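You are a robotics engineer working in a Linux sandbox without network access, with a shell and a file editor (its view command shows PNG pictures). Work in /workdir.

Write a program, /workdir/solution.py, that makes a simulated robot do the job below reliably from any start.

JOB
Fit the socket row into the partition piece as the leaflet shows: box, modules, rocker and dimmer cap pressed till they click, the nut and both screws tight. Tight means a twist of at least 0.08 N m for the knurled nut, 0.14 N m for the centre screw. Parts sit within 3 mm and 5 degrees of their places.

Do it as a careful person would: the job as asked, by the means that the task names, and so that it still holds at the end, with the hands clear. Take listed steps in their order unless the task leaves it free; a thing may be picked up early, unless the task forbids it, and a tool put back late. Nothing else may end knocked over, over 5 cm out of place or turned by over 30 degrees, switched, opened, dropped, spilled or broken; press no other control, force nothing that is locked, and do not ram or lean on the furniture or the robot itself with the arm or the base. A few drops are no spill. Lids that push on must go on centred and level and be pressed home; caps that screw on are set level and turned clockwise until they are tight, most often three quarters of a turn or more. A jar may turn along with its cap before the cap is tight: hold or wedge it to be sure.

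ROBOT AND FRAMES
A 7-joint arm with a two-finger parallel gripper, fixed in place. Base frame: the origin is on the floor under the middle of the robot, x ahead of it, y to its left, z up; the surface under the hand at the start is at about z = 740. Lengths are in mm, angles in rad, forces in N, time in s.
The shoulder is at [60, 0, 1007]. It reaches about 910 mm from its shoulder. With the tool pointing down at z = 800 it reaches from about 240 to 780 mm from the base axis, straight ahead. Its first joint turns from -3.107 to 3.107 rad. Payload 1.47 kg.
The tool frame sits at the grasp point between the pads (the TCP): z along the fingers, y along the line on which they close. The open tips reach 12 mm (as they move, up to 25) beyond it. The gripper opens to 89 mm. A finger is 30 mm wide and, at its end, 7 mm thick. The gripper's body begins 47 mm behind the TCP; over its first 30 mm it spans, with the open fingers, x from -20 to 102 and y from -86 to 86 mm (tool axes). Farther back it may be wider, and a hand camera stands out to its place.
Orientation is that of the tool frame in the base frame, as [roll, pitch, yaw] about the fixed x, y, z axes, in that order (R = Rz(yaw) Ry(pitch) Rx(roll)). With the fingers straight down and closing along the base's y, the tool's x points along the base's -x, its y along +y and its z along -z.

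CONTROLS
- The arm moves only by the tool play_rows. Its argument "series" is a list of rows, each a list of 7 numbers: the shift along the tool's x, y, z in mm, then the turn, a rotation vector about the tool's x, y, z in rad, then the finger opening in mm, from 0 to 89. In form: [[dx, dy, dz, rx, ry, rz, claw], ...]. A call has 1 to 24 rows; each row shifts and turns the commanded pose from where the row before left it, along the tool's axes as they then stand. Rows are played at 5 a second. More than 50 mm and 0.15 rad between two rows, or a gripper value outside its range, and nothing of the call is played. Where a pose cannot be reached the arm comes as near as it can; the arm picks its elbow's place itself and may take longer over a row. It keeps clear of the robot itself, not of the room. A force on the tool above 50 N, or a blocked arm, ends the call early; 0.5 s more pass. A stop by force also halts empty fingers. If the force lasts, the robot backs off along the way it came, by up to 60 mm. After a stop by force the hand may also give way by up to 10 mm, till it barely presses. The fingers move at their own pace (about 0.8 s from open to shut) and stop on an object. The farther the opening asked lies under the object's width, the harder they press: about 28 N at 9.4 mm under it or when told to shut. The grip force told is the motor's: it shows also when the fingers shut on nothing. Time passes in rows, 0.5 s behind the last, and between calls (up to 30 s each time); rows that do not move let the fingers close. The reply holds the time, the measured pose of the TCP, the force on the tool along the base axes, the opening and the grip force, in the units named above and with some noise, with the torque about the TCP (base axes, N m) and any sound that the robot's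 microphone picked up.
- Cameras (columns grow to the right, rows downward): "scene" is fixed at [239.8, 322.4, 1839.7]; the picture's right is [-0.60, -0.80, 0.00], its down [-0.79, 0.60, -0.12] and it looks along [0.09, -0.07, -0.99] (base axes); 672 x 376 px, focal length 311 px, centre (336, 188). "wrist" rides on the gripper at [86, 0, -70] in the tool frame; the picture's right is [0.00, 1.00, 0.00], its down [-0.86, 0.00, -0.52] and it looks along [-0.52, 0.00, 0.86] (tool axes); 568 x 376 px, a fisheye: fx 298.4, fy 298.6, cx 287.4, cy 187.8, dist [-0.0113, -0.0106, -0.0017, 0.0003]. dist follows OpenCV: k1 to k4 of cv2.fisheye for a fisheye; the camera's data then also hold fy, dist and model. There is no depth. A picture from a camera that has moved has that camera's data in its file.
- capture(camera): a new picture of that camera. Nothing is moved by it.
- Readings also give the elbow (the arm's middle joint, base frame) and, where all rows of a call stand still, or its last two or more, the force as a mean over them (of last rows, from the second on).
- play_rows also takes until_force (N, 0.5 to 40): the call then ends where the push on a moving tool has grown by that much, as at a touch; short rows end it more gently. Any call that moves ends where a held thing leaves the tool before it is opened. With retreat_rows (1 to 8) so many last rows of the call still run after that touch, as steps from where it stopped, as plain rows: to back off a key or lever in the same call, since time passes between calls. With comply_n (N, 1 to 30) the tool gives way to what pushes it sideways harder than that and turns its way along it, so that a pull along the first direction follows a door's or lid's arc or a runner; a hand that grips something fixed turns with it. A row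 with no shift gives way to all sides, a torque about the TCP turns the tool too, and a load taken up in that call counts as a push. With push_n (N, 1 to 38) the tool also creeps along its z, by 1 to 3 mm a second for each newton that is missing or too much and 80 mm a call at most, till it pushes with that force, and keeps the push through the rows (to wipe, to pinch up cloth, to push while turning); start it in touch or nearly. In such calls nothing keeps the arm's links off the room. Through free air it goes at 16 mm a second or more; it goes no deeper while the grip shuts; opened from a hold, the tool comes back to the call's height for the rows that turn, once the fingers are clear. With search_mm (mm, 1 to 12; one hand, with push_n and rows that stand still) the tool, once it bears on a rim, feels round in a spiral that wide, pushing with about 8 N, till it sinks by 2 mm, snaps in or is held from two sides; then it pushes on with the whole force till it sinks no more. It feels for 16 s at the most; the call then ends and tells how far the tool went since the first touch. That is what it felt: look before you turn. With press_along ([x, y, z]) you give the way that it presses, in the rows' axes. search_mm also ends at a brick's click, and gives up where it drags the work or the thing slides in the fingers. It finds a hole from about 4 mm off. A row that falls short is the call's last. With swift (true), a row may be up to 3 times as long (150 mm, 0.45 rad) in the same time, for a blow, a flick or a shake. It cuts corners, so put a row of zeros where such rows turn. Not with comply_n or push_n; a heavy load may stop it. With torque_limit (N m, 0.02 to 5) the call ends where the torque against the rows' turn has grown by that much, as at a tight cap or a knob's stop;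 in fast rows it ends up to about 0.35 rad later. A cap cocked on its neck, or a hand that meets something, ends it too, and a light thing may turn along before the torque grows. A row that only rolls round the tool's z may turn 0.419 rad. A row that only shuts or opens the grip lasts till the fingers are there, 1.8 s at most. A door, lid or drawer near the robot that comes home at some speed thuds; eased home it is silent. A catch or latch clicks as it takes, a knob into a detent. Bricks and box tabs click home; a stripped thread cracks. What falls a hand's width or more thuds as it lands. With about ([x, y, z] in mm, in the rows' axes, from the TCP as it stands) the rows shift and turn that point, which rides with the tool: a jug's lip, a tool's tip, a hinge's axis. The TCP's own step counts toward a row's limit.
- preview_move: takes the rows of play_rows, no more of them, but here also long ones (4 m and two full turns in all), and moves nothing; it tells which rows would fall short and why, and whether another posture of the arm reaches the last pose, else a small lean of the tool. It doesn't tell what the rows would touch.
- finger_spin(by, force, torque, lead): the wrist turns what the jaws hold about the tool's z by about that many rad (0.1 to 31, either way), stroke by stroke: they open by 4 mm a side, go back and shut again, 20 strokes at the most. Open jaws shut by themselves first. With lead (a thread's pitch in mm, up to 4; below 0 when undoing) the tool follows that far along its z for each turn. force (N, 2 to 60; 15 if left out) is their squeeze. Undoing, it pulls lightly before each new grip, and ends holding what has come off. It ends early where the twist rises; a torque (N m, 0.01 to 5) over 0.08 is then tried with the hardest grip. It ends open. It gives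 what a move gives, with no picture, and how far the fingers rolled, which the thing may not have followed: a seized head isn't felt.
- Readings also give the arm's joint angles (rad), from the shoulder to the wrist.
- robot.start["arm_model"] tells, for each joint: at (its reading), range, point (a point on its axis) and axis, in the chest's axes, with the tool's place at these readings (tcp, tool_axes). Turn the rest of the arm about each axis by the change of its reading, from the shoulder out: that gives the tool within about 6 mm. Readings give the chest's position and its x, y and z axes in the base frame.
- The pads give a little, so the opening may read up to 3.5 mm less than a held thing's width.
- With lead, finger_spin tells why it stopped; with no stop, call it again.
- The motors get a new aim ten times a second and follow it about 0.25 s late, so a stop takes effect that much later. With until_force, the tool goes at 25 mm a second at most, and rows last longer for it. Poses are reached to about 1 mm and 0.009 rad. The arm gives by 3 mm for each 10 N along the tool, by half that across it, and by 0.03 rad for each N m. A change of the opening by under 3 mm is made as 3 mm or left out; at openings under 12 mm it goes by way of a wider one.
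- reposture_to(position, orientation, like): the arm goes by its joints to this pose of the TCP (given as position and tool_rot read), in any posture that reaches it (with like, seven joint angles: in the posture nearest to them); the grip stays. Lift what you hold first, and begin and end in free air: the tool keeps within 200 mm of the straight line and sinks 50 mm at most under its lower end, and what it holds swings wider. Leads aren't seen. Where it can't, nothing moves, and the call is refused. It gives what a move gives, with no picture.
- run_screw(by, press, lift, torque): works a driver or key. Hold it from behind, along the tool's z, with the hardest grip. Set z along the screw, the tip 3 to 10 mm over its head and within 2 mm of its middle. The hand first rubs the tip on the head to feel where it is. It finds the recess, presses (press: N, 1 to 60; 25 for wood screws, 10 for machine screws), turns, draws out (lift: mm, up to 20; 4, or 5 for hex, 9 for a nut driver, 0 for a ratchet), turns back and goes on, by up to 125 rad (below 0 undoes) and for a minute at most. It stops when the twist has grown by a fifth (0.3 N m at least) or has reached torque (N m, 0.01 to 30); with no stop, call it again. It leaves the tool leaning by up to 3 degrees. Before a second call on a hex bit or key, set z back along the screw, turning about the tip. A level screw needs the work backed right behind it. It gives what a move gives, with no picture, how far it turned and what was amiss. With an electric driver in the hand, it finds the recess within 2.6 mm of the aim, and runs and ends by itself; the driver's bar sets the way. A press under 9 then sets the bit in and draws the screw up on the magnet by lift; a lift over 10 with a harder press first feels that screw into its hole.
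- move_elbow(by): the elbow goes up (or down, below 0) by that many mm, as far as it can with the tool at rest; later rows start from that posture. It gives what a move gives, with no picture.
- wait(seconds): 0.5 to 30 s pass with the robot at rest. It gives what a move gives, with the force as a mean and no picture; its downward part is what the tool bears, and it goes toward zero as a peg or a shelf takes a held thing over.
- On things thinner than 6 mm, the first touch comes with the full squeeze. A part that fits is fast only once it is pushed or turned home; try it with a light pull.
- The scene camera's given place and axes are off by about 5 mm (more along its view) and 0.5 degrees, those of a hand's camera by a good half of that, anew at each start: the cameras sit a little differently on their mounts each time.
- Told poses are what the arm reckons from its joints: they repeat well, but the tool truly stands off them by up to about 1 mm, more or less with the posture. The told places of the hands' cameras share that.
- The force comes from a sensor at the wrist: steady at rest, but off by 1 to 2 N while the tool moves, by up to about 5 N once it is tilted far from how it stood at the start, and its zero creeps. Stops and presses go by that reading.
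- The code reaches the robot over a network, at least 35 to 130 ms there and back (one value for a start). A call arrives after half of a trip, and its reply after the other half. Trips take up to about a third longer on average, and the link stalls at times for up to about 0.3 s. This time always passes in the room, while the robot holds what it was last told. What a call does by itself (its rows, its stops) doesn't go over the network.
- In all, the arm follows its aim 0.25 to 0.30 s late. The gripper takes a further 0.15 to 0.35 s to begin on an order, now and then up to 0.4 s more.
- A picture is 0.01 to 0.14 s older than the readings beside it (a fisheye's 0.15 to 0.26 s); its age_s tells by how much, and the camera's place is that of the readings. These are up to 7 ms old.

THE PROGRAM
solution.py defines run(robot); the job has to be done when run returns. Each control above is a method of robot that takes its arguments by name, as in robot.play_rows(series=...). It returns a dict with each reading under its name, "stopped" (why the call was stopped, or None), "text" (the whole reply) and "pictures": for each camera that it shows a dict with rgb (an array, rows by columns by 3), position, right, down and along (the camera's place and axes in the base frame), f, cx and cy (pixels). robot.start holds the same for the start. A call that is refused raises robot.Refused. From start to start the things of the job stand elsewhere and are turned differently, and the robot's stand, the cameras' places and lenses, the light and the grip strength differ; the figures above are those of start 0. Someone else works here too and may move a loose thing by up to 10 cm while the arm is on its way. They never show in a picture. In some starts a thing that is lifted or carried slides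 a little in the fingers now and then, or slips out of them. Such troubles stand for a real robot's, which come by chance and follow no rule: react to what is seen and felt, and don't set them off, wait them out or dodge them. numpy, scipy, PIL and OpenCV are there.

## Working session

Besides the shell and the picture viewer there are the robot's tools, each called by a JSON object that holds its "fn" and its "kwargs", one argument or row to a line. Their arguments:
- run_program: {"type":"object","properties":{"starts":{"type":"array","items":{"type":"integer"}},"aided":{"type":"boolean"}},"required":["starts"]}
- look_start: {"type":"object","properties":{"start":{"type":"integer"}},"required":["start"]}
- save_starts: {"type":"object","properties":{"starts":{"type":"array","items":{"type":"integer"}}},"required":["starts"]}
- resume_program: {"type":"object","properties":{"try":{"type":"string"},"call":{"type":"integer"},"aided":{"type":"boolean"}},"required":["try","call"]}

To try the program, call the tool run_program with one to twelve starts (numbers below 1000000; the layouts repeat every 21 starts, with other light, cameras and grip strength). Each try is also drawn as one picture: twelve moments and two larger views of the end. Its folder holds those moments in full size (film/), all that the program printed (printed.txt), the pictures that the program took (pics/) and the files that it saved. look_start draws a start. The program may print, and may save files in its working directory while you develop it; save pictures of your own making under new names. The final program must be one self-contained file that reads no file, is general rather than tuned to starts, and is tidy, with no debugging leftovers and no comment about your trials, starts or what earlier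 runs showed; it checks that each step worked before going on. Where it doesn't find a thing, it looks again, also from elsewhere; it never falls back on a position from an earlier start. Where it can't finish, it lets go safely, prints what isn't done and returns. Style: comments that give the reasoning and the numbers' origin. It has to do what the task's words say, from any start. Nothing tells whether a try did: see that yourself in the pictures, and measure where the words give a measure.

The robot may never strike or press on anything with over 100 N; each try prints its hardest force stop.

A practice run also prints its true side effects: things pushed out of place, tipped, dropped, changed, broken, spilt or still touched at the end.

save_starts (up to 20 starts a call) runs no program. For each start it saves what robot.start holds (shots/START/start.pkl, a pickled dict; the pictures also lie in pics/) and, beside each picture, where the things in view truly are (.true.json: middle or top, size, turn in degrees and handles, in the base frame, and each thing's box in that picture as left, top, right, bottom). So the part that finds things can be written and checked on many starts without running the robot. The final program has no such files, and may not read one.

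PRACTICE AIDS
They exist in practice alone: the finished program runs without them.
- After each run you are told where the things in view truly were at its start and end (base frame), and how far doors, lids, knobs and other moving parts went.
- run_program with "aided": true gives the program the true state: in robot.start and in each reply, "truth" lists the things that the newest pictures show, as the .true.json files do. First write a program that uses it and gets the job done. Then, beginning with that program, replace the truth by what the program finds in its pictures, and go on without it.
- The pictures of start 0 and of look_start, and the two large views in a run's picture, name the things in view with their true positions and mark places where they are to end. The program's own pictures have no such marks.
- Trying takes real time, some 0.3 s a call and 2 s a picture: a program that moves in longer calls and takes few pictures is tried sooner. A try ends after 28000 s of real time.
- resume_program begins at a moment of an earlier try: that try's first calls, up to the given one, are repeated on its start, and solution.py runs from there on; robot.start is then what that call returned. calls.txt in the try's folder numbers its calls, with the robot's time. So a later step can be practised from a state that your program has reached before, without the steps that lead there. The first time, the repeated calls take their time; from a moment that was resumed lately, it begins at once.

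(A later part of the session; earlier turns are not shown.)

{"fn": "run_program", "kwargs": {
  "starts": [114,115,116,117,118,119,120,121,122,123,124,125]
}}

```text
start 114: the program ran to its end; ended at 1721 s after 1232 calls; force stops 0; side effects: none; picture: runs/063_start114/film.png
truly, at the start (base frame, mm): four-way frame middle [470.0, 173.0, 746.0], turned -2.0 degrees; socket cover middle [344.0, 271.0, 747.0], turned 178.0 degrees; data cover middle [516.0, 270.0, 747.0], turned 0.0 degrees; dimmer cover middle [443.0, 291.0, 744.0], turned -92.0 degrees; cavity box middle [342.0, -37.0, 765.0], turned -99.0 degrees; power module middle [682.0, -406.0, 759.0], turned 116.0 degrees; data module middle [334.0, -378.0, 759.0], turned -93.0 degrees; switch module middle [439.0, -329.0, 759.0], turned -178.0 degrees; dimmer module middle [338.0, -267.0, 770.0], turned 16.0 degrees; switch rocker middle [762.0, 251.0, 747.0], turned 117.0 degrees; knurled nut middle [443.0, -422.0, 744.0], turned -5.0 degrees; dimmer cap middle [505.0, -57.0, 751.0], turned -162.0 degrees; centre screw middle [638.0, -182.0, 744.0], turned 125.0 degrees; centre screw middle [496.0, -186.0, 744.0], turned 57.0 degrees; electric cross screwdriver middle [595.0, 379.0, 899.0], turned 0.0 degrees; way bar (green end pushed in: it drives in; red: o middle [595.0, 374.0, 848.0], slid to 5.0 (shut -5.0, open 5.0)
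truly, at the end (base frame, mm): four-way frame middle [495.0, -60.0, 809.0], turned -90.0 degrees; socket cover middle [495.0, 46.0, 817.0], turned 90.0 degrees; data cover middle [495.0, -25.0, 817.0], turned -90.0 degrees; dimmer cover middle [443.0, 291.0, 744.0], turned -92.0 degrees; switch module middle [495.0, -95.0, 797.0], turned 90.0 degrees; dimmer module middle [495.0, -167.0, 808.0], turned -89.0 degrees; switch rocker middle [762.0, 251.0, 747.0], turned 117.0 degrees; dimmer cap middle [524.0, -280.0, 751.0], turned -73.0 degrees; centre screw middle [638.0, -182.0, 744.0], turned 125.0 degrees; electric cross screwdriver middle [595.0, 379.0, 899.0], turned 0.0 degrees; way bar (green end pushed in: it drives in; red: o middle [595.0, 374.0, 848.0], slid to 5.0 (shut -5.0, open 5.0); coffee machine breaker middle [490.0, 503.0, 783.0], turned -90.0 degrees; cover screw middle [462.0, 455.0, 755.0], turned -90.0 degrees; cover screw middle [502.0, 455.0, 755.0], turned -90.0 degrees; electric cross screwdriver shaft middle [595.0, 380.0, 795.0], turned to -0.0 degrees (shut 0.0, open 360.0); blank module middle [370.0, 458.0, 779.0], turned -90.0 degrees
truly, parts that move: way bar (green end pushed in: it drives in; red: o slides from -5 (shut) to 5 (open) mm: 5 at the start, 5 to 5 on the way, 5 at the end; electric cross screwdriver shaft turns from 0 (shut) to 360 (open) degrees: -0 at the start, -0 to -0 on the way, -0 at the end
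TROUBLE the first screw is not found
TROUBLE the first screw is not found
TROUBLE a thing slipped out of the fingers
TROUBLE a thing slipped out of the fingers
TROUBLE the first screw is not found
TROUBLE the first screw is not found
TROUBLE the first screw is not found
TROUBLE the first screw is not found
FAILED the data cover's screw the first screw is not found

start 115: the program ran to its end; ended at 1222 s after 699 calls; force stops 0; side effects: none; picture: runs/063_start115/film.png
truly, at the start (base frame, mm): four-way frame middle [453.0, 127.0, 746.0], turned -2.0 degrees; socket cover middle [322.0, 221.0, 747.0], turned 102.0 degrees; data cover middle [551.0, 238.0, 747.0], turned -102.0 degrees; dimmer cover middle [418.0, 247.0, 744.0], turned -87.0 degrees; cavity box middle [355.0, -136.0, 765.0], turned -87.0 degrees; power module middle [395.0, -350.0, 759.0], turned 32.0 degrees; data module middle [317.0, -460.0, 759.0], turned -98.0 degrees; switch module middle [425.0, -489.0, 759.0], turned -104.0 degrees; dimmer module middle [662.0, -453.0, 770.0], turned -43.0 degrees; switch rocker middle [666.0, 162.0, 747.0], turned 110.0 degrees; knurled nut middle [509.0, -477.0, 744.0], turned 117.0 degrees; dimmer cap middle [617.0, -158.0, 751.0], turned 140.0 degrees; centre screw middle [272.0, -234.0, 744.0], turned 106.0 degrees
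truly, at the end (base frame, mm): four-way frame middle [495.0, -110.0, 809.0], turned -90.0 degrees; socket cover middle [495.0, -4.0, 817.0], turned 90.0 degrees; data cover middle [495.0, -75.0, 817.0], turned -90.0 degrees; dimmer cover middle [495.0, -217.0, 814.0], turned -179.0 degrees; switch rocker middle [495.0, -146.0, 817.0], turned 90.0 degrees; dimmer cap middle [495.0, -217.0, 831.0], turned 125.0 degrees; centre screw middle [495.0, -3.0, 816.0], turned 90.0 degrees; centre screw middle [495.0, -75.0, 816.0], turned 89.0 degrees; socket row leaflet middle [785.0, -146.0, 873.0], turned -95.0 degrees
truly, parts that move: way bar (green end pushed in: it drives in; red: o slides from -5 (shut) to 5 (open) mm: 5 at the start, 5 to 5 on the way, 5 at the end; electric cross screwdriver shaft turns from 0 (shut) to 360 (open) degrees: -0 at the start, -2980.7 to -0 on the way, -2980.7 at the end
TROUBLE a thing slipped out of the fingers
ALL DONE

start 116: the program ran to its end; ended at 1457 s after 650 calls; force stops 0; side effects: none; picture: runs/063_start116/film.png
truly, at the start (base frame, mm): four-way frame middle [257.0, 497.0, 746.0], turned 47.0 degrees; socket cover middle [85.0, 456.0, 747.0], turned 126.0 degrees; data cover middle [196.0, 618.0, 747.0], turned -50.0 degrees; dimmer cover middle [116.0, 541.0, 744.0], turned -60.0 degrees; cavity box middle [303.0, 243.0, 765.0], turned -50.0 degrees; power module middle [529.0, 115.0, 759.0], turned 52.0 degrees; data module middle [556.0, -3.0, 759.0], turned -25.0 degrees; switch module middle [590.0, 194.0, 759.0], turned 40.0 degrees; dimmer module middle [498.0, 270.0, 770.0], turned 47.0 degrees; switch rocker middle [274.0, 672.0, 747.0], turned -147.0 degrees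; knurled nut middle [714.0, 123.0, 744.0], turned -155.0 degrees; dimmer cap middle [710.0, 286.0, 751.0], turned -127.0 degrees; centre screw middle [423.0, 92.0, 744.0], turned -60.0 degrees
truly, at the end (base frame, mm): four-way frame middle [257.0, 497.0, 746.0], turned 47.0 degrees; socket cover middle [85.0, 456.0, 747.0], turned 126.0 degrees; data cover middle [196.0, 618.0, 747.0], turned -50.0 degrees; dimmer cover middle [116.0, 541.0, 744.0], turned -60.0 degrees; cavity box middle [430.0, 343.0, 821.0], turned -45.0 degrees; power module middle [529.0, 115.0, 759.0], turned 52.0 degrees; data module middle [556.0, -3.0, 759.0], turned -25.0 degrees; switch module middle [590.0, 194.0, 759.0], turned 40.0 degrees; switch rocker middle [274.0, 672.0, 747.0], turned -147.0 degrees; knurled nut middle [714.0, 123.0, 744.0], turned -155.0 degrees; dimmer cap middle [710.0, 286.0, 751.0], turned -127.0 degrees; centre screw middle [423.0, 92.0, 744.0], turned -60.0 degrees; centre screw middle [677.0, 331.0, 744.0], turned 171.0 degrees; socket row leaflet middle [677.0, 559.0, 873.0], turned -44.0 degrees
truly, parts that move: way bar (green end pushed in: it drives in; red: o slides from -5 (shut) to 5 (open) mm: 5 at the start, 5 to 5 on the way, 5 at the end; electric cross screwdriver shaft turns from 0 (shut) to 360 (open) degrees: -0 at the start, -0 to -0 on the way, -0 at the end
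TROUBLE the arm finds no way
TROUBLE in recover the arm finds no way
TROUBLE in recover the arm finds no way
TROUBLE in recover a thing slipped out of the fingers
TROUBLE the dimmer module slipped out of the fingers
TROUBLE a thing slipped out of the fingers
TROUBLE the arm fell short of a pose
TROUBLE the arm fell short of a pose
FAILED the box the arm fell short of a pose

start 117: the program ran to its end; ended at 1438 s after 828 calls; force stops 0; side effects: none; picture: runs/063_start117/film.png
truly, at the start (base frame, mm): four-way frame middle [252.0, 493.0, 746.0], turned 50.0 degrees; socket cover middle [92.0, 476.0, 747.0], turned 50.0 degrees; data cover middle [221.0, 626.0, 747.0], turned -55.0 degrees; dimmer cover middle [144.0, 566.0, 744.0], turned -39.0 degrees; cavity box middle [350.0, 212.0, 765.0], turned -38.0 degrees; power module middle [531.0, 94.0, 759.0], turned 65.0 degrees; data module middle [565.0, -21.0, 759.0], turned -56.0 degrees; switch module middle [664.0, 78.0, 759.0], turned 39.0 degrees; dimmer module middle [462.0, 28.0, 770.0], turned -43.0 degrees; switch rocker middle [332.0, 750.0, 747.0], turned -64.0 degrees; knurled nut middle [362.0, 407.0, 744.0], turned 74.0 degrees; dimmer cap middle [639.0, 234.0, 751.0], turned 36.0 degrees; electric cross screwdriver middle [188.0, 724.0, 899.0], turned 45.0 degrees; way bar (green end pushed in: it drives in; red: o middle [192.0, 721.0, 848.0], slid to 5.0 (shut -5.0, open 5.0); cross screwdriver middle [66.0, 587.0, 755.0], turned 45.0 degrees; electric cross screwdriver shaft middle [188.0, 725.0, 795.0], turned to -0.0 degrees (shut 0.0, open 360.0)
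truly, at the end (base frame, mm): four-way frame middle [428.0, 343.0, 809.0], turned -45.0 degrees; socket cover middle [353.0, 418.0, 817.0], turned 135.0 degrees; data cover middle [403.0, 368.0, 817.0], turned 135.0 degrees; dimmer cover middle [503.0, 268.0, 814.0], turned -45.0 degrees; switch rocker middle [453.0, 318.0, 817.0], turned 135.0 degrees; dimmer cap middle [503.0, 268.0, 831.0], turned 51.0 degrees; centre screw middle [403.0, 368.0, 816.0], turned 151.0 degrees; centre screw middle [353.0, 418.0, 816.0], turned 138.0 degrees; socket row leaflet middle [577.0, 586.0, 873.0], turned -47.0 degrees
truly, parts that move: way bar (green end pushed in: it drives in; red: o slides from -5 (shut) to 5 (open) mm: 5 at the start, 5 to 5 on the way, 5 at the end; electric cross screwdriver shaft turns from 0 (shut) to 360 (open) degrees: -0 at the start, -2977.5 to -0 on the way, -2977.5 at the end
ALL DONE

start 118: the program ran to its end; ended at 1207 s after 716 calls; force stops 0; side effects: none; picture: runs/063_start118/film.png
truly, at the start (base frame, mm): four-way frame middle [282.0, 533.0, 746.0], turned 39.0 degrees; socket cover middle [86.0, 506.0, 747.0], turned 164.0 degrees; data cover middle [273.0, 674.0, 747.0], turned -55.0 degrees; dimmer cover middle [190.0, 604.0, 744.0], turned -42.0 degrees; cavity box middle [357.0, 249.0, 765.0], turned -41.0 degrees; power module middle [621.0, 150.0, 759.0], turned -103.0 degrees; data module middle [613.0, -7.0, 759.0], turned -52.0 degrees; switch module middle [807.0, 259.0, 759.0], turned -24.0 degrees; dimmer module middle [541.0, 60.0, 770.0], turned -59.0 degrees; switch rocker middle [515.0, 524.0, 747.0], turned -169.0 degrees; dimmer cap middle [500.0, 358.0, 751.0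], turned -160.0 degrees; socket row leaflet middle [693.0, 576.0, 873.0], turned -44.0 degrees
truly, at the end (base frame, mm): four-way frame middle [463.0, 378.0, 809.0], turned -45.0 degrees; socket cover middle [388.0, 454.0, 817.0], turned 135.0 degrees; data cover middle [438.0, 403.0, 817.0], turned 135.0 degrees; dimmer cover middle [538.0, 303.0, 814.0], turned -46.0 degrees; switch rocker middle [488.0, 353.0, 817.0], turned 135.0 degrees; dimmer cap middle [538.0, 303.0, 831.0], turned -54.0 degrees; centre screw middle [388.0, 454.0, 816.0], turned 135.0 degrees; centre screw middle [438.0, 403.0, 816.0], turned 135.0 degrees; socket row leaflet middle [693.0, 576.0, 873.0], turned -44.0 degrees
truly, parts that move: way bar (green end pushed in: it drives in; red: o slides from -5 (shut) to 5 (open) mm: 5 at the start, 5 to 5 on the way, 5 at the end; electric cross screwdriver shaft turns from 0 (shut) to 360 (open) degrees: -0 at the start, -2950.7 to -0 on the way, -2950.7 at the end
ALL DONE

start 119: the program ran to its end; ended at 1219 s after 709 calls; force stops 0; side effects: none; picture: runs/063_start119/film.png
truly, at the start (base frame, mm): four-way frame middle [460.0, 185.0, 746.0], turned 0.0 degrees; socket cover middle [351.0, 66.0, 747.0], turned -102.0 degrees; data cover middle [486.0, 289.0, 747.0], turned -83.0 degrees; dimmer cover middle [392.0, 311.0, 744.0], turned 152.0 degrees; cavity box middle [355.0, -132.0, 765.0], turned 78.0 degrees; power module middle [479.0, -289.0, 759.0], turned 88.0 degrees; data module middle [337.0, -418.0, 759.0], turned 159.0 degrees; switch module middle [602.0, -291.0, 759.0], turned -62.0 degrees; dimmer module middle [447.0, -388.0, 770.0], turned -11.0 degrees; switch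 rocker middle [784.0, 219.0, 747.0], turned -165.0 degrees; knurled nut middle [686.0, -304.0, 744.0], turned 126.0 degrees; dimmer cap middle [626.0, -18.0, 751.0], turned 55.0 degrees; centre screw middle [554.0, -404.0, 744.0], turned 38.0 degrees; electric cross screwdriver middle [595.0, 379.0, 899.0], turned 0.0 degrees; way bar (green end pushed in: it drives in; red: o middle [595.0, 374.0, 848.0], slid to 5.0 (shut -5.0, open 5.0); cross screwdriver middle [398.0, 394.0, 755.0], turned 1.0 degrees
truly, at the end (base frame, mm): four-way frame middle [495.0, -60.0, 809.0], turned -90.0 degrees; socket cover middle [495.0, 46.0, 817.0], turned -90.0 degrees; data cover middle [495.0, -25.0, 817.0], turned -90.0 degrees; dimmer cover middle [495.0, -167.0, 814.0], turned 90.0 degrees; switch rocker middle [495.0, -96.0, 817.0], turned 90.0 degrees; dimmer cap middle [495.0, -167.0, 831.0], turned 40.0 degrees; centre screw middle [495.0, 46.0, 816.0], turned 84.0 degrees; centre screw middle [495.0, -24.0, 816.0], turned 88.0 degrees; socket row leaflet middle [823.0, -121.0, 873.0], turned -90.0 degrees
truly, parts that move: way bar (green end pushed in: it drives in; red: o slides from -5 (shut) to 5 (open) mm: 5 at the start, 5 to 5 on the way, 5 at the end; electric cross screwdriver shaft turns from 0 (shut) to 360 (open) degrees: -0 at the start, -2897 to -0 on the way, -2897 at the end
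ALL DONE

start 120: the program ran to its end; ended at 1312 s after 771 calls; force stops 0; side effects: none; picture: runs/063_start120/film.png
truly, at the start (base frame, mm): four-way frame middle [324.0, 431.0, 746.0], turned 43.0 degrees; socket cover middle [183.0, 456.0, 747.0], turned 151.0 degrees; data cover middle [379.0, 640.0, 747.0], turned -13.0 degrees; dimmer cover middle [260.0, 540.0, 744.0], turned -13.0 degrees; cavity box middle [417.0, 203.0, 765.0], turned -47.0 degrees; power module middle [689.0, 87.0, 759.0], turned -66.0 degrees; data module middle [645.0, -48.0, 759.0], turned -137.0 degrees; switch module middle [853.0, 184.0, 759.0], turned -158.0 degrees; dimmer module middle [573.0, 39.0, 770.0], turned -88.0 degrees; switch rocker middle [466.0, 571.0, 747.0], turned -134.0 degrees; knurled nut middle [772.0, 284.0, 744.0], turned 20.0 degrees; dimmer cap middle [655.0, 385.0, 751.0], turned -24.0 degrees
truly, at the end (base frame, mm): four-way frame middle [534.0, 307.0, 809.0], turned -45.0 degrees; socket cover middle [459.0, 383.0, 817.0], turned 135.0 degrees; data cover middle [509.0, 332.0, 817.0], turned -45.0 degrees; dimmer cover middle [609.0, 232.0, 814.0], turned -45.0 degrees; switch rocker middle [559.0, 282.0, 817.0], turned 135.0 degrees; dimmer cap middle [609.0, 232.0, 831.0], turned -25.0 degrees; centre screw middle [459.0, 383.0, 816.0], turned 148.0 degrees; centre screw middle [509.0, 333.0, 816.0], turned 90.0 degrees; socket row leaflet middle [796.0, 494.0, 873.0], turned -50.0 degrees
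truly, parts that move: way bar (green end pushed in: it drives in; red: o slides from -5 (shut) to 5 (open) mm: 5 at the start, 5 to 5 on the way, 5 at the end; electric cross screwdriver shaft turns from 0 (shut) to 360 (open) degrees: -0 at the start, -2967.8 to -0 on the way, -2967.8 at the end
ALL DONE

start 121: the program ran to its end; ended at 1281 s after 723 calls; force stops 0; side effects: none; picture: runs/063_start121/film.png
truly, at the start (base frame, mm): four-way frame middle [441.0, 223.0, 746.0], turned 5.0 degrees; socket cover middle [364.0, 337.0, 747.0], turned -93.0 degrees; data cover middle [581.0, 331.0, 747.0], turned -91.0 degrees; dimmer cover middle [750.0, 300.0, 744.0], turned -30.0 degrees; cavity box middle [340.0, -48.0, 765.0], turned -84.0 degrees; power module middle [529.0, -239.0, 759.0], turned -83.0 degrees; data module middle [341.0, -353.0, 759.0], turned 49.0 degrees; switch module middle [493.0, -384.0, 759.0], turned -86.0 degrees; dimmer module middle [345.0, -247.0, 770.0], turned -91.0 degrees; switch rocker middle [612.0, 22.0, 747.0], turned 121.0 degrees; knurled nut middle [653.0, -374.0, 744.0], turned -106.0 degrees; dimmer cap middle [622.0, -244.0, 751.0], turned 13.0 degrees; electric cross screwdriver middle [595.0, 429.0, 899.0], turned 0.0 degrees; way bar (green end pushed in: it drives in; red: o middle [595.0, 424.0, 848.0], slid to 5.0 (shut -5.0, open 5.0); cross screwdriver middle [395.0, 419.0, 755.0], turned -11.0 degrees; electric cross screwdriver shaft middle [595.0, 430.0, 795.0], turned to -0.0 degrees (shut 0.0, open 360.0)
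truly, at the end (base frame, mm): four-way frame middle [495.0, -10.0, 809.0], turned -90.0 degrees; socket cover middle [495.0, 97.0, 817.0], turned -90.0 degrees; data cover middle [495.0, 26.0, 817.0], turned 90.0 degrees; dimmer cover middle [495.0, -116.0, 815.0], turned -90.0 degrees; switch rocker middle [495.0, -45.0, 817.0], turned 90.0 degrees; dimmer cap middle [495.0, -117.0, 831.0], turned 28.0 degrees; centre screw middle [495.0, 96.0, 816.0], turned 106.0 degrees; centre screw middle [495.0, 26.0, 816.0], turned 107.0 degrees; socket row leaflet middle [773.0, -18.0, 873.0], turned -87.0 degrees
truly, parts that move: way bar (green end pushed in: it drives in; red: o slides from -5 (shut) to 5 (open) mm: 5 at the start, 5 to 5 on the way, 5 at the end; electric cross screwdriver shaft turns from 0 (shut) to 360 (open) degrees: -0 at the start, -2965.1 to -0 on the way, -2965.1 at the end
ALL DONE

start 122: the program ran to its end; ended at 1431 s after 827 calls; force stops 0; side effects: none; picture: runs/063_start122/film.png
truly, at the start (base frame, mm): four-way frame middle [236.0, 515.0, 746.0], turned 44.0 degrees; socket cover middle [52.0, 493.0, 747.0], turned 130.0 degrees; data cover middle [279.0, 695.0, 747.0], turned -60.0 degrees; dimmer cover middle [135.0, 544.0, 744.0], turned -23.0 degrees; cavity box middle [277.0, 243.0, 765.0], turned -43.0 degrees; power module middle [554.0, 113.0, 759.0], turned -36.0 degrees; data module middle [559.0, -42.0, 759.0], turned 7.0 degrees; switch module middle [649.0, 61.0, 759.0], turned -123.0 degrees; dimmer module middle [822.0, 276.0, 770.0], turned -64.0 degrees; switch rocker middle [393.0, 719.0, 747.0], turned -74.0 degrees; knurled nut middle [729.0, 114.0, 744.0], turned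 -137.0 degrees; dimmer cap middle [629.0, 259.0, 751.0], turned -120.0 degrees; centre screw middle [441.0, 119.0, 744.0], turned 8.0 degrees
truly, at the end (base frame, mm): four-way frame middle [428.0, 343.0, 809.0], turned -45.0 degrees; socket cover middle [353.0, 418.0, 817.0], turned 135.0 degrees; data cover middle [403.0, 368.0, 817.0], turned 135.0 degrees; dimmer cover middle [503.0, 267.0, 815.0], turned -45.0 degrees; switch rocker middle [453.0, 318.0, 817.0], turned 135.0 degrees; dimmer cap middle [503.0, 268.0, 831.0], turned -105.0 degrees; centre screw middle [353.0, 418.0, 816.0], turned 121.0 degrees; centre screw middle [403.0, 368.0, 816.0], turned 120.0 degrees; socket row leaflet middle [654.0, 530.0, 873.0], turned -40.0 degrees
truly, parts that move: way bar (green end pushed in: it drives in; red: o slides from -5 (shut) to 5 (open) mm: 5 at the start, 5 to 5 on the way, 5 at the end; electric cross screwdriver shaft turns from 0 (shut) to 360 (open) degrees: -0 at the start, -2905 to -0 on the way, -2905 at the end
ALL DONE

start 123: the program ran to its end; ended at 1528 s after 856 calls; force stops 0; side effects: none; picture: runs/063_start123/film.png
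truly, at the start (base frame, mm): four-way frame middle [527.0, -194.0, 746.0], turned -46.0 degrees; socket cover middle [493.0, -23.0, 747.0], turned 159.0 degrees; data cover middle [658.0, -175.0, 747.0], turned -150.0 degrees; dimmer cover middle [590.0, -117.0, 744.0], turned 21.0 degrees; cavity box middle [235.0, -263.0, 765.0], turned -132.0 degrees; power module middle [101.0, -585.0, 759.0], turned 94.0 degrees; data module middle [307.0, -743.0, 759.0], turned 125.0 degrees; switch module middle [1.0, -513.0, 759.0], turned -72.0 degrees; dimmer module middle [113.0, -450.0, 770.0], turned -141.0 degrees; switch rocker middle [785.0, -262.0, 747.0], turned 136.0 degrees; knurled nut middle [51.0, -643.0, 744.0], turned -37.0 degrees; dimmer cap middle [341.0, -569.0, 751.0], turned -29.0 degrees; centre screw middle [341.0, -355.0, 744.0], turned -137.0 degrees; centre screw middle [272.0, -590.0, 744.0], turned -10.0 degrees; electric cross screwdriver middle [724.0, -117.0, 899.0], turned -45.0 degrees; way bar (green end pushed in: it drives in; red: o middle [721.0, -121.0, 848.0], slid to 5.0 (shut -5.0, open 5.0)
truly, at the end (base frame, mm): four-way frame middle [343.0, -357.0, 809.0], turned -135.0 degrees; socket cover middle [418.0, -282.0, 817.0], turned -135.0 degrees; data cover middle [368.0, -332.0, 817.0], turned -135.0 degrees; dimmer cover middle [268.0, -433.0, 815.0], turned -45.0 degrees; switch rocker middle [318.0, -382.0, 817.0], turned 45.0 degrees; dimmer cap middle [268.0, -432.0, 831.0], turned -29.0 degrees; centre screw middle [368.0, -332.0, 816.0], turned 31.0 degrees; centre screw middle [418.0, -282.0, 816.0], turned 45.0 degrees; socket row leaflet middle [622.0, -532.0, 873.0], turned -129.0 degrees
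truly, parts that move: way bar (green end pushed in: it drives in; red: o slides from -5 (shut) to 5 (open) mm: 5 at the start, 5 to 5 on the way, 5 at the end; electric cross screwdriver shaft turns from 0 (shut) to 360 (open) degrees: -0 at the start, -2980.4 to -0 on the way, -2980.4 at the end
TROUBLE a thing slipped out of the fingers
ALL DONE

start 124: the program ran to its end; ended at 1601 s after 879 calls; force stops 0; side effects: none; picture: runs/063_start124/film.png
truly, at the start (base frame, mm): four-way frame middle [318.0, 514.0, 746.0], turned 40.0 degrees; socket cover middle [143.0, 486.0, 747.0], turned -51.0 degrees; data cover middle [236.0, 577.0, 747.0], turned -45.0 degrees; dimmer cover middle [424.0, 732.0, 744.0], turned 59.0 degrees; cavity box middle [428.0, 209.0, 765.0], turned -51.0 degrees; power module middle [822.0, 143.0, 759.0], turned -91.0 degrees; data module middle [674.0, 199.0, 759.0], turned 142.0 degrees; switch module middle [733.0, 54.0, 759.0], turned 42.0 degrees; dimmer module middle [609.0, 68.0, 770.0], turned 41.0 degrees; switch rocker middle [467.0, 655.0, 747.0], turned -24.0 degrees; knurled nut middle [652.0, -53.0, 744.0], turned 130.0 degrees; dimmer cap middle [543.0, 2.0, 751.0], turned -105.0 degrees
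truly, at the end (base frame, mm): four-way frame middle [499.0, 343.0, 809.0], turned -45.0 degrees; socket cover middle [423.0, 419.0, 817.0], turned -45.0 degrees; data cover middle [474.0, 368.0, 817.0], turned -45.0 degrees; dimmer cover middle [574.0, 267.0, 814.0], turned 45.0 degrees; switch rocker middle [524.0, 318.0, 817.0], turned -45.0 degrees; dimmer cap middle [574.0, 268.0, 831.0], turned -75.0 degrees; centre screw middle [423.0, 418.0, 816.0], turned 90.0 degrees; centre screw middle [473.0, 368.0, 816.0], turned 137.0 degrees; socket row leaflet middle [738.0, 489.0, 873.0], turned -37.0 degrees
truly, parts that move: way bar (green end pushed in: it drives in; red: o slides from -5 (shut) to 5 (open) mm: 5 at the start, 5 to 5 on the way, 5 at the end; electric cross screwdriver shaft turns from 0 (shut) to 360 (open) degrees: -0 at the start, -3025.6 to -0 on the way, -3025.6 at the end
TROUBLE a thing slipped out of the fingers
TROUBLE a thing slipped out of the fingers
ALL DONE

start 125: the program ran to its end; ended at 1282 s after 741 calls; force stops 0; side effects: none; picture: runs/063_start125/film.png
truly, at the start (base frame, mm): four-way frame middle [442.0, 125.0, 746.0], turned -3.0 degrees; socket cover middle [337.0, 239.0, 747.0], turned -87.0 degrees; data cover middle [565.0, 226.0, 747.0], turned -94.0 degrees; dimmer cover middle [482.0, 228.0, 744.0], turned -88.0 degrees; cavity box middle [332.0, -88.0, 765.0], turned -98.0 degrees; power module middle [480.0, -340.0, 759.0], turned -99.0 degrees; data module middle [312.0, -478.0, 759.0], turned -119.0 degrees; switch module middle [459.0, -457.0, 759.0], turned -32.0 degrees; dimmer module middle [620.0, -204.0, 770.0], turned 138.0 degrees; switch rocker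 middle [703.0, 178.0, 747.0], turned 43.0 degrees; knurled nut middle [329.0, -392.0, 744.0], turned 128.0 degrees; dimmer cap middle [504.0, -19.0, 751.0], turned 30.0 degrees; centre screw middle [577.0, -484.0, 744.0], turned 146.0 degrees; centre screw middle [384.0, -400.0, 744.0], turned -21.0 degrees; electric cross screwdriver middle [595.0, 329.0, 899.0], turned 0.0 degrees; way bar (green end pushed in: it drives in; red: o middle [595.0, 324.0, 848.0], slid to 5.0 (shut -5.0, open 5.0)
truly, at the end (base frame, mm): four-way frame middle [495.0, -110.0, 809.0], turned -90.0 degrees; socket cover middle [495.0, -4.0, 817.0], turned -90.0 degrees; data cover middle [495.0, -75.0, 817.0], turned -90.0 degrees; dimmer cover middle [495.0, -217.0, 815.0], turned -90.0 degrees; switch rocker middle [495.0, -145.0, 817.0], turned -90.0 degrees; dimmer cap middle [495.0, -216.0, 831.0], turned -98.0 degrees; centre screw middle [495.0, -74.0, 816.0], turned 106.0 degrees; centre screw middle [495.0, -3.0, 816.0], turned 91.0 degrees; socket row leaflet middle [803.0, -167.0, 873.0], turned -94.0 degrees
truly, parts that move: way bar (green end pushed in: it drives in; red: o slides from -5 (shut) to 5 (open) mm: 5 at the start, 5 to 5 on the way, 5 at the end; electric cross screwdriver shaft turns from 0 (shut) to 360 (open) degrees: -0 at the start, -2979.9 to -0 on the way, -2979.9 at the end
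ALL DONE
```

```bash
cd /workdir; grep -v "#[0-9]* \(rows\|repost\|capture\)\|   fit\|squared" runs/063_start114/trace.txt | cut -c1-170 | sed -n 1,140p
```

```text
find partition merit 0.75 share 0.98 247
find leaflet merit 0.63 share 0.66 240
find tool block merit 0.36 share 0.86 381
mount [-3.19 -0.36  4.55] [0.1  0.24 0.11] 740.3022727742318 0.9701627486437613 [ -0.14   0.03 -90.13]
find tool block merit 0.48 share 0.87 365
find box merit 0.68 share 0.98 1146
find frame merit 0.86 share 0.73 957
find dimmer module merit 0.72 share 0.92 479
find data module merit 0.62 share 0.92 572
find power module merit 0.71 share 0.95 554
find switch module merit 0.62 share 0.82 528
find socket cover merit 0.50 share 0.83 315
find data cover merit 0.66 share 0.80 489
find dimmer cover merit 0.90 share 0.74 250
find rocker merit 0.66 share 0.98 180
find cap merit 0.60 share 0.94 304
find nut merit 0.53 share 0.87 105
find hand driver merit 0.54 share 0.92 286
find strip merit 0.67 share 1.00 197
brass spot 0.5460271 [148.  -49.5]
   screw fit [ 493.83 -189.33  740.3 ] -124.33345160355017 [np.float64(0.976), np.float64(0.772)] 1.0956947
brass spot 0.53247404 [145.  96.]
   screw fit [ 641.39 -185.84  740.3 ] -53.357036686180386 [np.float64(0.942), np.float64(0.77)] 1.0057458
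at partition [0. 0. 0.] 0
at leaflet [ 39.75 208.28  -0.79] 0
at tool block [-441.34   99.12   -0.72] 180
at driver [-441.34   99.12   -0.72] 180
at box [ -23.02 -153.1     0.15] 171
at frame [-233.2   -24.31   -0.42] 88
at dimmer module [ 206.65 -155.47    0.81] 106
at data module [ 317.62 -159.01    1.17] 177
at power module [344.98 188.11  -0.05] 26
at switch module [268.84 -55.42   2.1 ] 92
at socket cover [-331.97 -152.17   -2.02] 89
at data cover [-331.06   20.68   -0.47] 90
at dimmer cover [-351.56  -51.97   -0.31] 88
at rocker [-313.14  266.67   -1.54] 27
at cap [-2.66 10.36  0.6 ] 0
at nut [361.67 -50.83   0.33] 0
at hand driver [-428.21 -101.75   -1.53] 82
at strip [298.96  68.86   0.05] 0
at first screw [128.95  -0.4    0.  ] -34
at second screw [125.13 147.15   0.  ] 37
== saved finding the parts at call 64
grip cap heading 90.0 lean 0.01953114706336408 opening 52.0 tool [-0.    0.   28.64] 36 True cost 0.0
in hand [-0.58  0.04 28.89] [ 0.13  0.13 90.  ]
in hand [-0.61  0.08 28.88] [ 0.05  0.04 90.  ]
set down 0.6221591950496759 roll 0.0 lean 0.05865272714548255
rake first screw [ 0.16 70.    0.  ] 35.00000000000001
brass spot 0.99268097 [ -88.5 -109.5]
   screw fit [379.44 -28.7  740.3 ] -81.44837028334173 [np.float64(0.485), np.float64(0.478)] 0.60731447
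brass spot 0.9392376 [-103.5 -106.5]
   screw fit [380.96 -20.27 740.3 ] -82.38987591120303 [np.float64(0.477), np.float64(0.448)] 0.58239144
brass spot 0.91093576 [  27. -129.]
   screw fit [ 358.9  -150.44  740.3 ] -87.01968135953553 [np.float64(0.438), np.float64(0.446)] 0.7572623
brass spot 0.90456045 [  55.5 -133.5]
   screw fit [ 358.38 -167.46  740.3 ] 80.36990462686961 [np.float64(0.502), np.float64(0.458)] 0.4680663
brass spot 0.900022 [   6.  -124.5]
brass spot 1.4528928 [ 196.  -211.5]
brass spot 1.2037318 [ 196.  -226.5]
   screw fit [ 324.48 -225.88  740.3 ] 168.9620982907658 [np.float64(0.637), np.float64(0.635)] 0.2162419
brass spot 0.84560126 [  20.5 -165. ]
   screw fit [374.55 -59.26 740.3 ] 62.15098676782134 [np.float64(0.47), np.float64(0.489)] 0.48427886
brass spot 0.8277384 [ -51.5 -154.5]
   screw fit [383.9    2.76 740.3 ] -81.51354382486686 [np.float64(0.549), np.float64(0.583)] 0.54025406
brass spot 0.82518876 [ -39.5 -156. ]
brass spot 1.3996489 [ 209.5 -237. ]
brass spot 1.3355031 [ 199.  -229.5]
brass spot 0.8553087 [ 134.5 -184.5]
   screw fit [ 356.41 -178.08  740.3 ] -99.0081466773269 [np.float64(0.544), np.float64(0.565)] 0.46068928
brass spot 0.83515364 [ 119.5 -181.5]
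   screw fit [ 354.07 -152.27  740.3 ] 28.472817682465728 [np.float64(0.504), np.float64(0.488)] 0.5467507
brass spot 0.80188686 [ 100.  -178.5]
TROUBLE the first screw is not found
== saved trouble238 at call 238
brass spot 1.4110962 [ 194.5 -211.5]
brass spot 1.1716315 [ 194.5 -228. ]
   screw fit [ 323.83 -226.98  740.3 ] 175.28101068843236 [np.float64(0.65), np.float64(0.667)] 0.19881202
brass spot 0.89599234 [ -42.5 -156. ]
   screw fit [385.66   8.32 740.3 ] 62.534545922621724 [np.float64(0.518), np.float64(0.514)] 0.5288756
brass spot 0.8330968 [  49.  -169.5]
   screw fit [371.26 -80.64 740.3 ] 64.20296806490076 [np.float64(0.447), np.float64(0.443)] 0.45129213
brass spot 0.82401824 [  29.5 -166.5]
brass spot 1.4100375 [ 202.  -235.5]
brass spot 1.2010615 [ 214.  -238.5]
brass spot 0.8646798 [ 205.  -247.5]
brass spot 0.84078646 [ 139.  -184.5]
   screw fit [ 355.93 -175.3   740.3 ] 86.50102017966883 [np.float64(0.543), np.float64(0.545)] 0.38679585
brass spot 0.82967913 [ 119.5 -181.5]
TROUBLE the first screw is not found
== saved trouble363 at call 363
== saved clearing the opening at call 364
grip box heading -90.00000000000001 lean 0.08574781195432615 opening 18.0 tool [ 0.   -0.   44.64] 2 True cost 0.0
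close [346.41 -66.53 763.3 ] merit 0.56 share 0.97 [348.41 -66.   763.14] tilt 0
grip box heading -90.00000000000001 lean 0.12860982612480984 opening 18.0 tool [ 0.   -0.   44.64] 2 True cost 0.0
in hand [ 0.16  0.05 44.38] [ -0.04  -0.08 -89.94]
in hand [ 0.24  0.02 44.34] [ -0.07  -0.08 -89.94]
landed 40.160289656169766 [-0.02  0.13 58.16]
in hand [ 0.09  0.12 44.43] [ -0.08  -0.12 -90.03]
seated off box [-0.43 -0.   40.37]
box off its place [ 0.45  0.77 -0.12] [-0.16  0.23  0.18] 0.9910714285714286
== saved the box at call 429
grip power module heading 0.0 lean 12.024843945029625 opening 86.0 tool [ 0.62  0.   34.73] 70 False cost 12.094395102393197
in hand [-8.    0.14 34.42] [ -0.16 -11.83   0.11]
TROUBLE a thing slipped out of the fingers
== saved trouble444 at call 444
close [295.49  21.12 826.86] merit -0.01 share 0.36 [288.34  99.9  769.54] tilt 61
close [267.56  46.98 786.86] merit -0.16 share 0.25 [269.16  53.49 779.44] tilt 112
close [ 343.05 -190.21  775.3 ] merit 0.27 share 0.84 [ 335.88 -189.03  765.9 ] tilt 58
close [311.95  -7.9  848.04] merit -0.32 share 0.58 [276.4  -53.66 746.41] tilt 59
grip power module heading -90.00000000000001 lean 1.696526613297229 opening 86 tool [ 0.    2.63 28.77] 70 False cost 21.655719096136256
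in hand [-22.88  -0.03  16.21] [ 46.45 -46.3  -80.76]
in hand [-21.53  -0.36  15.65] [ 46.21 -45.96 -80.86]
set down 5.587561644610332 roll 0.0 lean 59.2116729380355
grip power module heading 90.0 lean 0.0 opening 62.0 tool [-0.    0.   53.12] 46.0 True cost 12.0
TROUBLE a thing slipped out of the fingers
== saved trouble533 at call 533
close [640.48 283.57 759.3 ] merit 0.60 share 0.99 [639.2  284.54 759.9 ] tilt 0
grip power module heading -90.00000000000001 lean 0.024954458234623368 opening 62.0 tool [ 0.   -0.   53.12] 46.0 True cost 12.0
in hand [-0.75  0.03 53.47] [ -0.07   0.04 -89.97]
in hand [-0.41  0.04 53.55] [ -0.5    0.5  -90.02]
landed 1.2042451609730733 [-106.36    0.45   39.15]
in hand [-0.37 -0.06 53.44] [ -0.49   0.55 -90.04]
seated off power module [ 0.71 -0.12  1.31]
power module off its place [-0.29 -0.41 -0.25] [-0.35  0.34  0.1 ] 0.8715083798882681
== saved the power module at call 595
grip data module heading 180.0 lean 0.00695082583370334 opening 86.0 tool [-0.   -0.   32.03] 70 True cost 0.0
in hand [ 0.17  0.15 32.91] [  -0.63   -0.15 -179.86]
in hand [ 0.08  0.16 32.98] [  -0.61   -0.27 -179.91]
landed 11.935428297836893 [-35.73  -0.14  49.91]
touched 1.1463274207418408
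data module off its place [-0.86 -0.07  0.01] [ 0.04  0.58 -0.27] 0.9285714285714286
== saved the data module at call 628
grip switch module heading 0.0 lean 0.008809955152123562 opening 86.0 tool [ 0.    0.   32.03] 70 True cost 0.0
in hand [-0.42  0.12 31.94] [-0.08 -0.05  0.32]
in hand [-0.59  0.13 31.98] [-0.06 -0.12  0.19]
landed 13.142311561067913 [35.78  0.05 51.12]
touched 1.1472070972174606
switch module off its place [-0.66 -0.34  0.73] [-0.21  0.68  0.53] 0.8695652173913043
== saved the switch module at call 661
```

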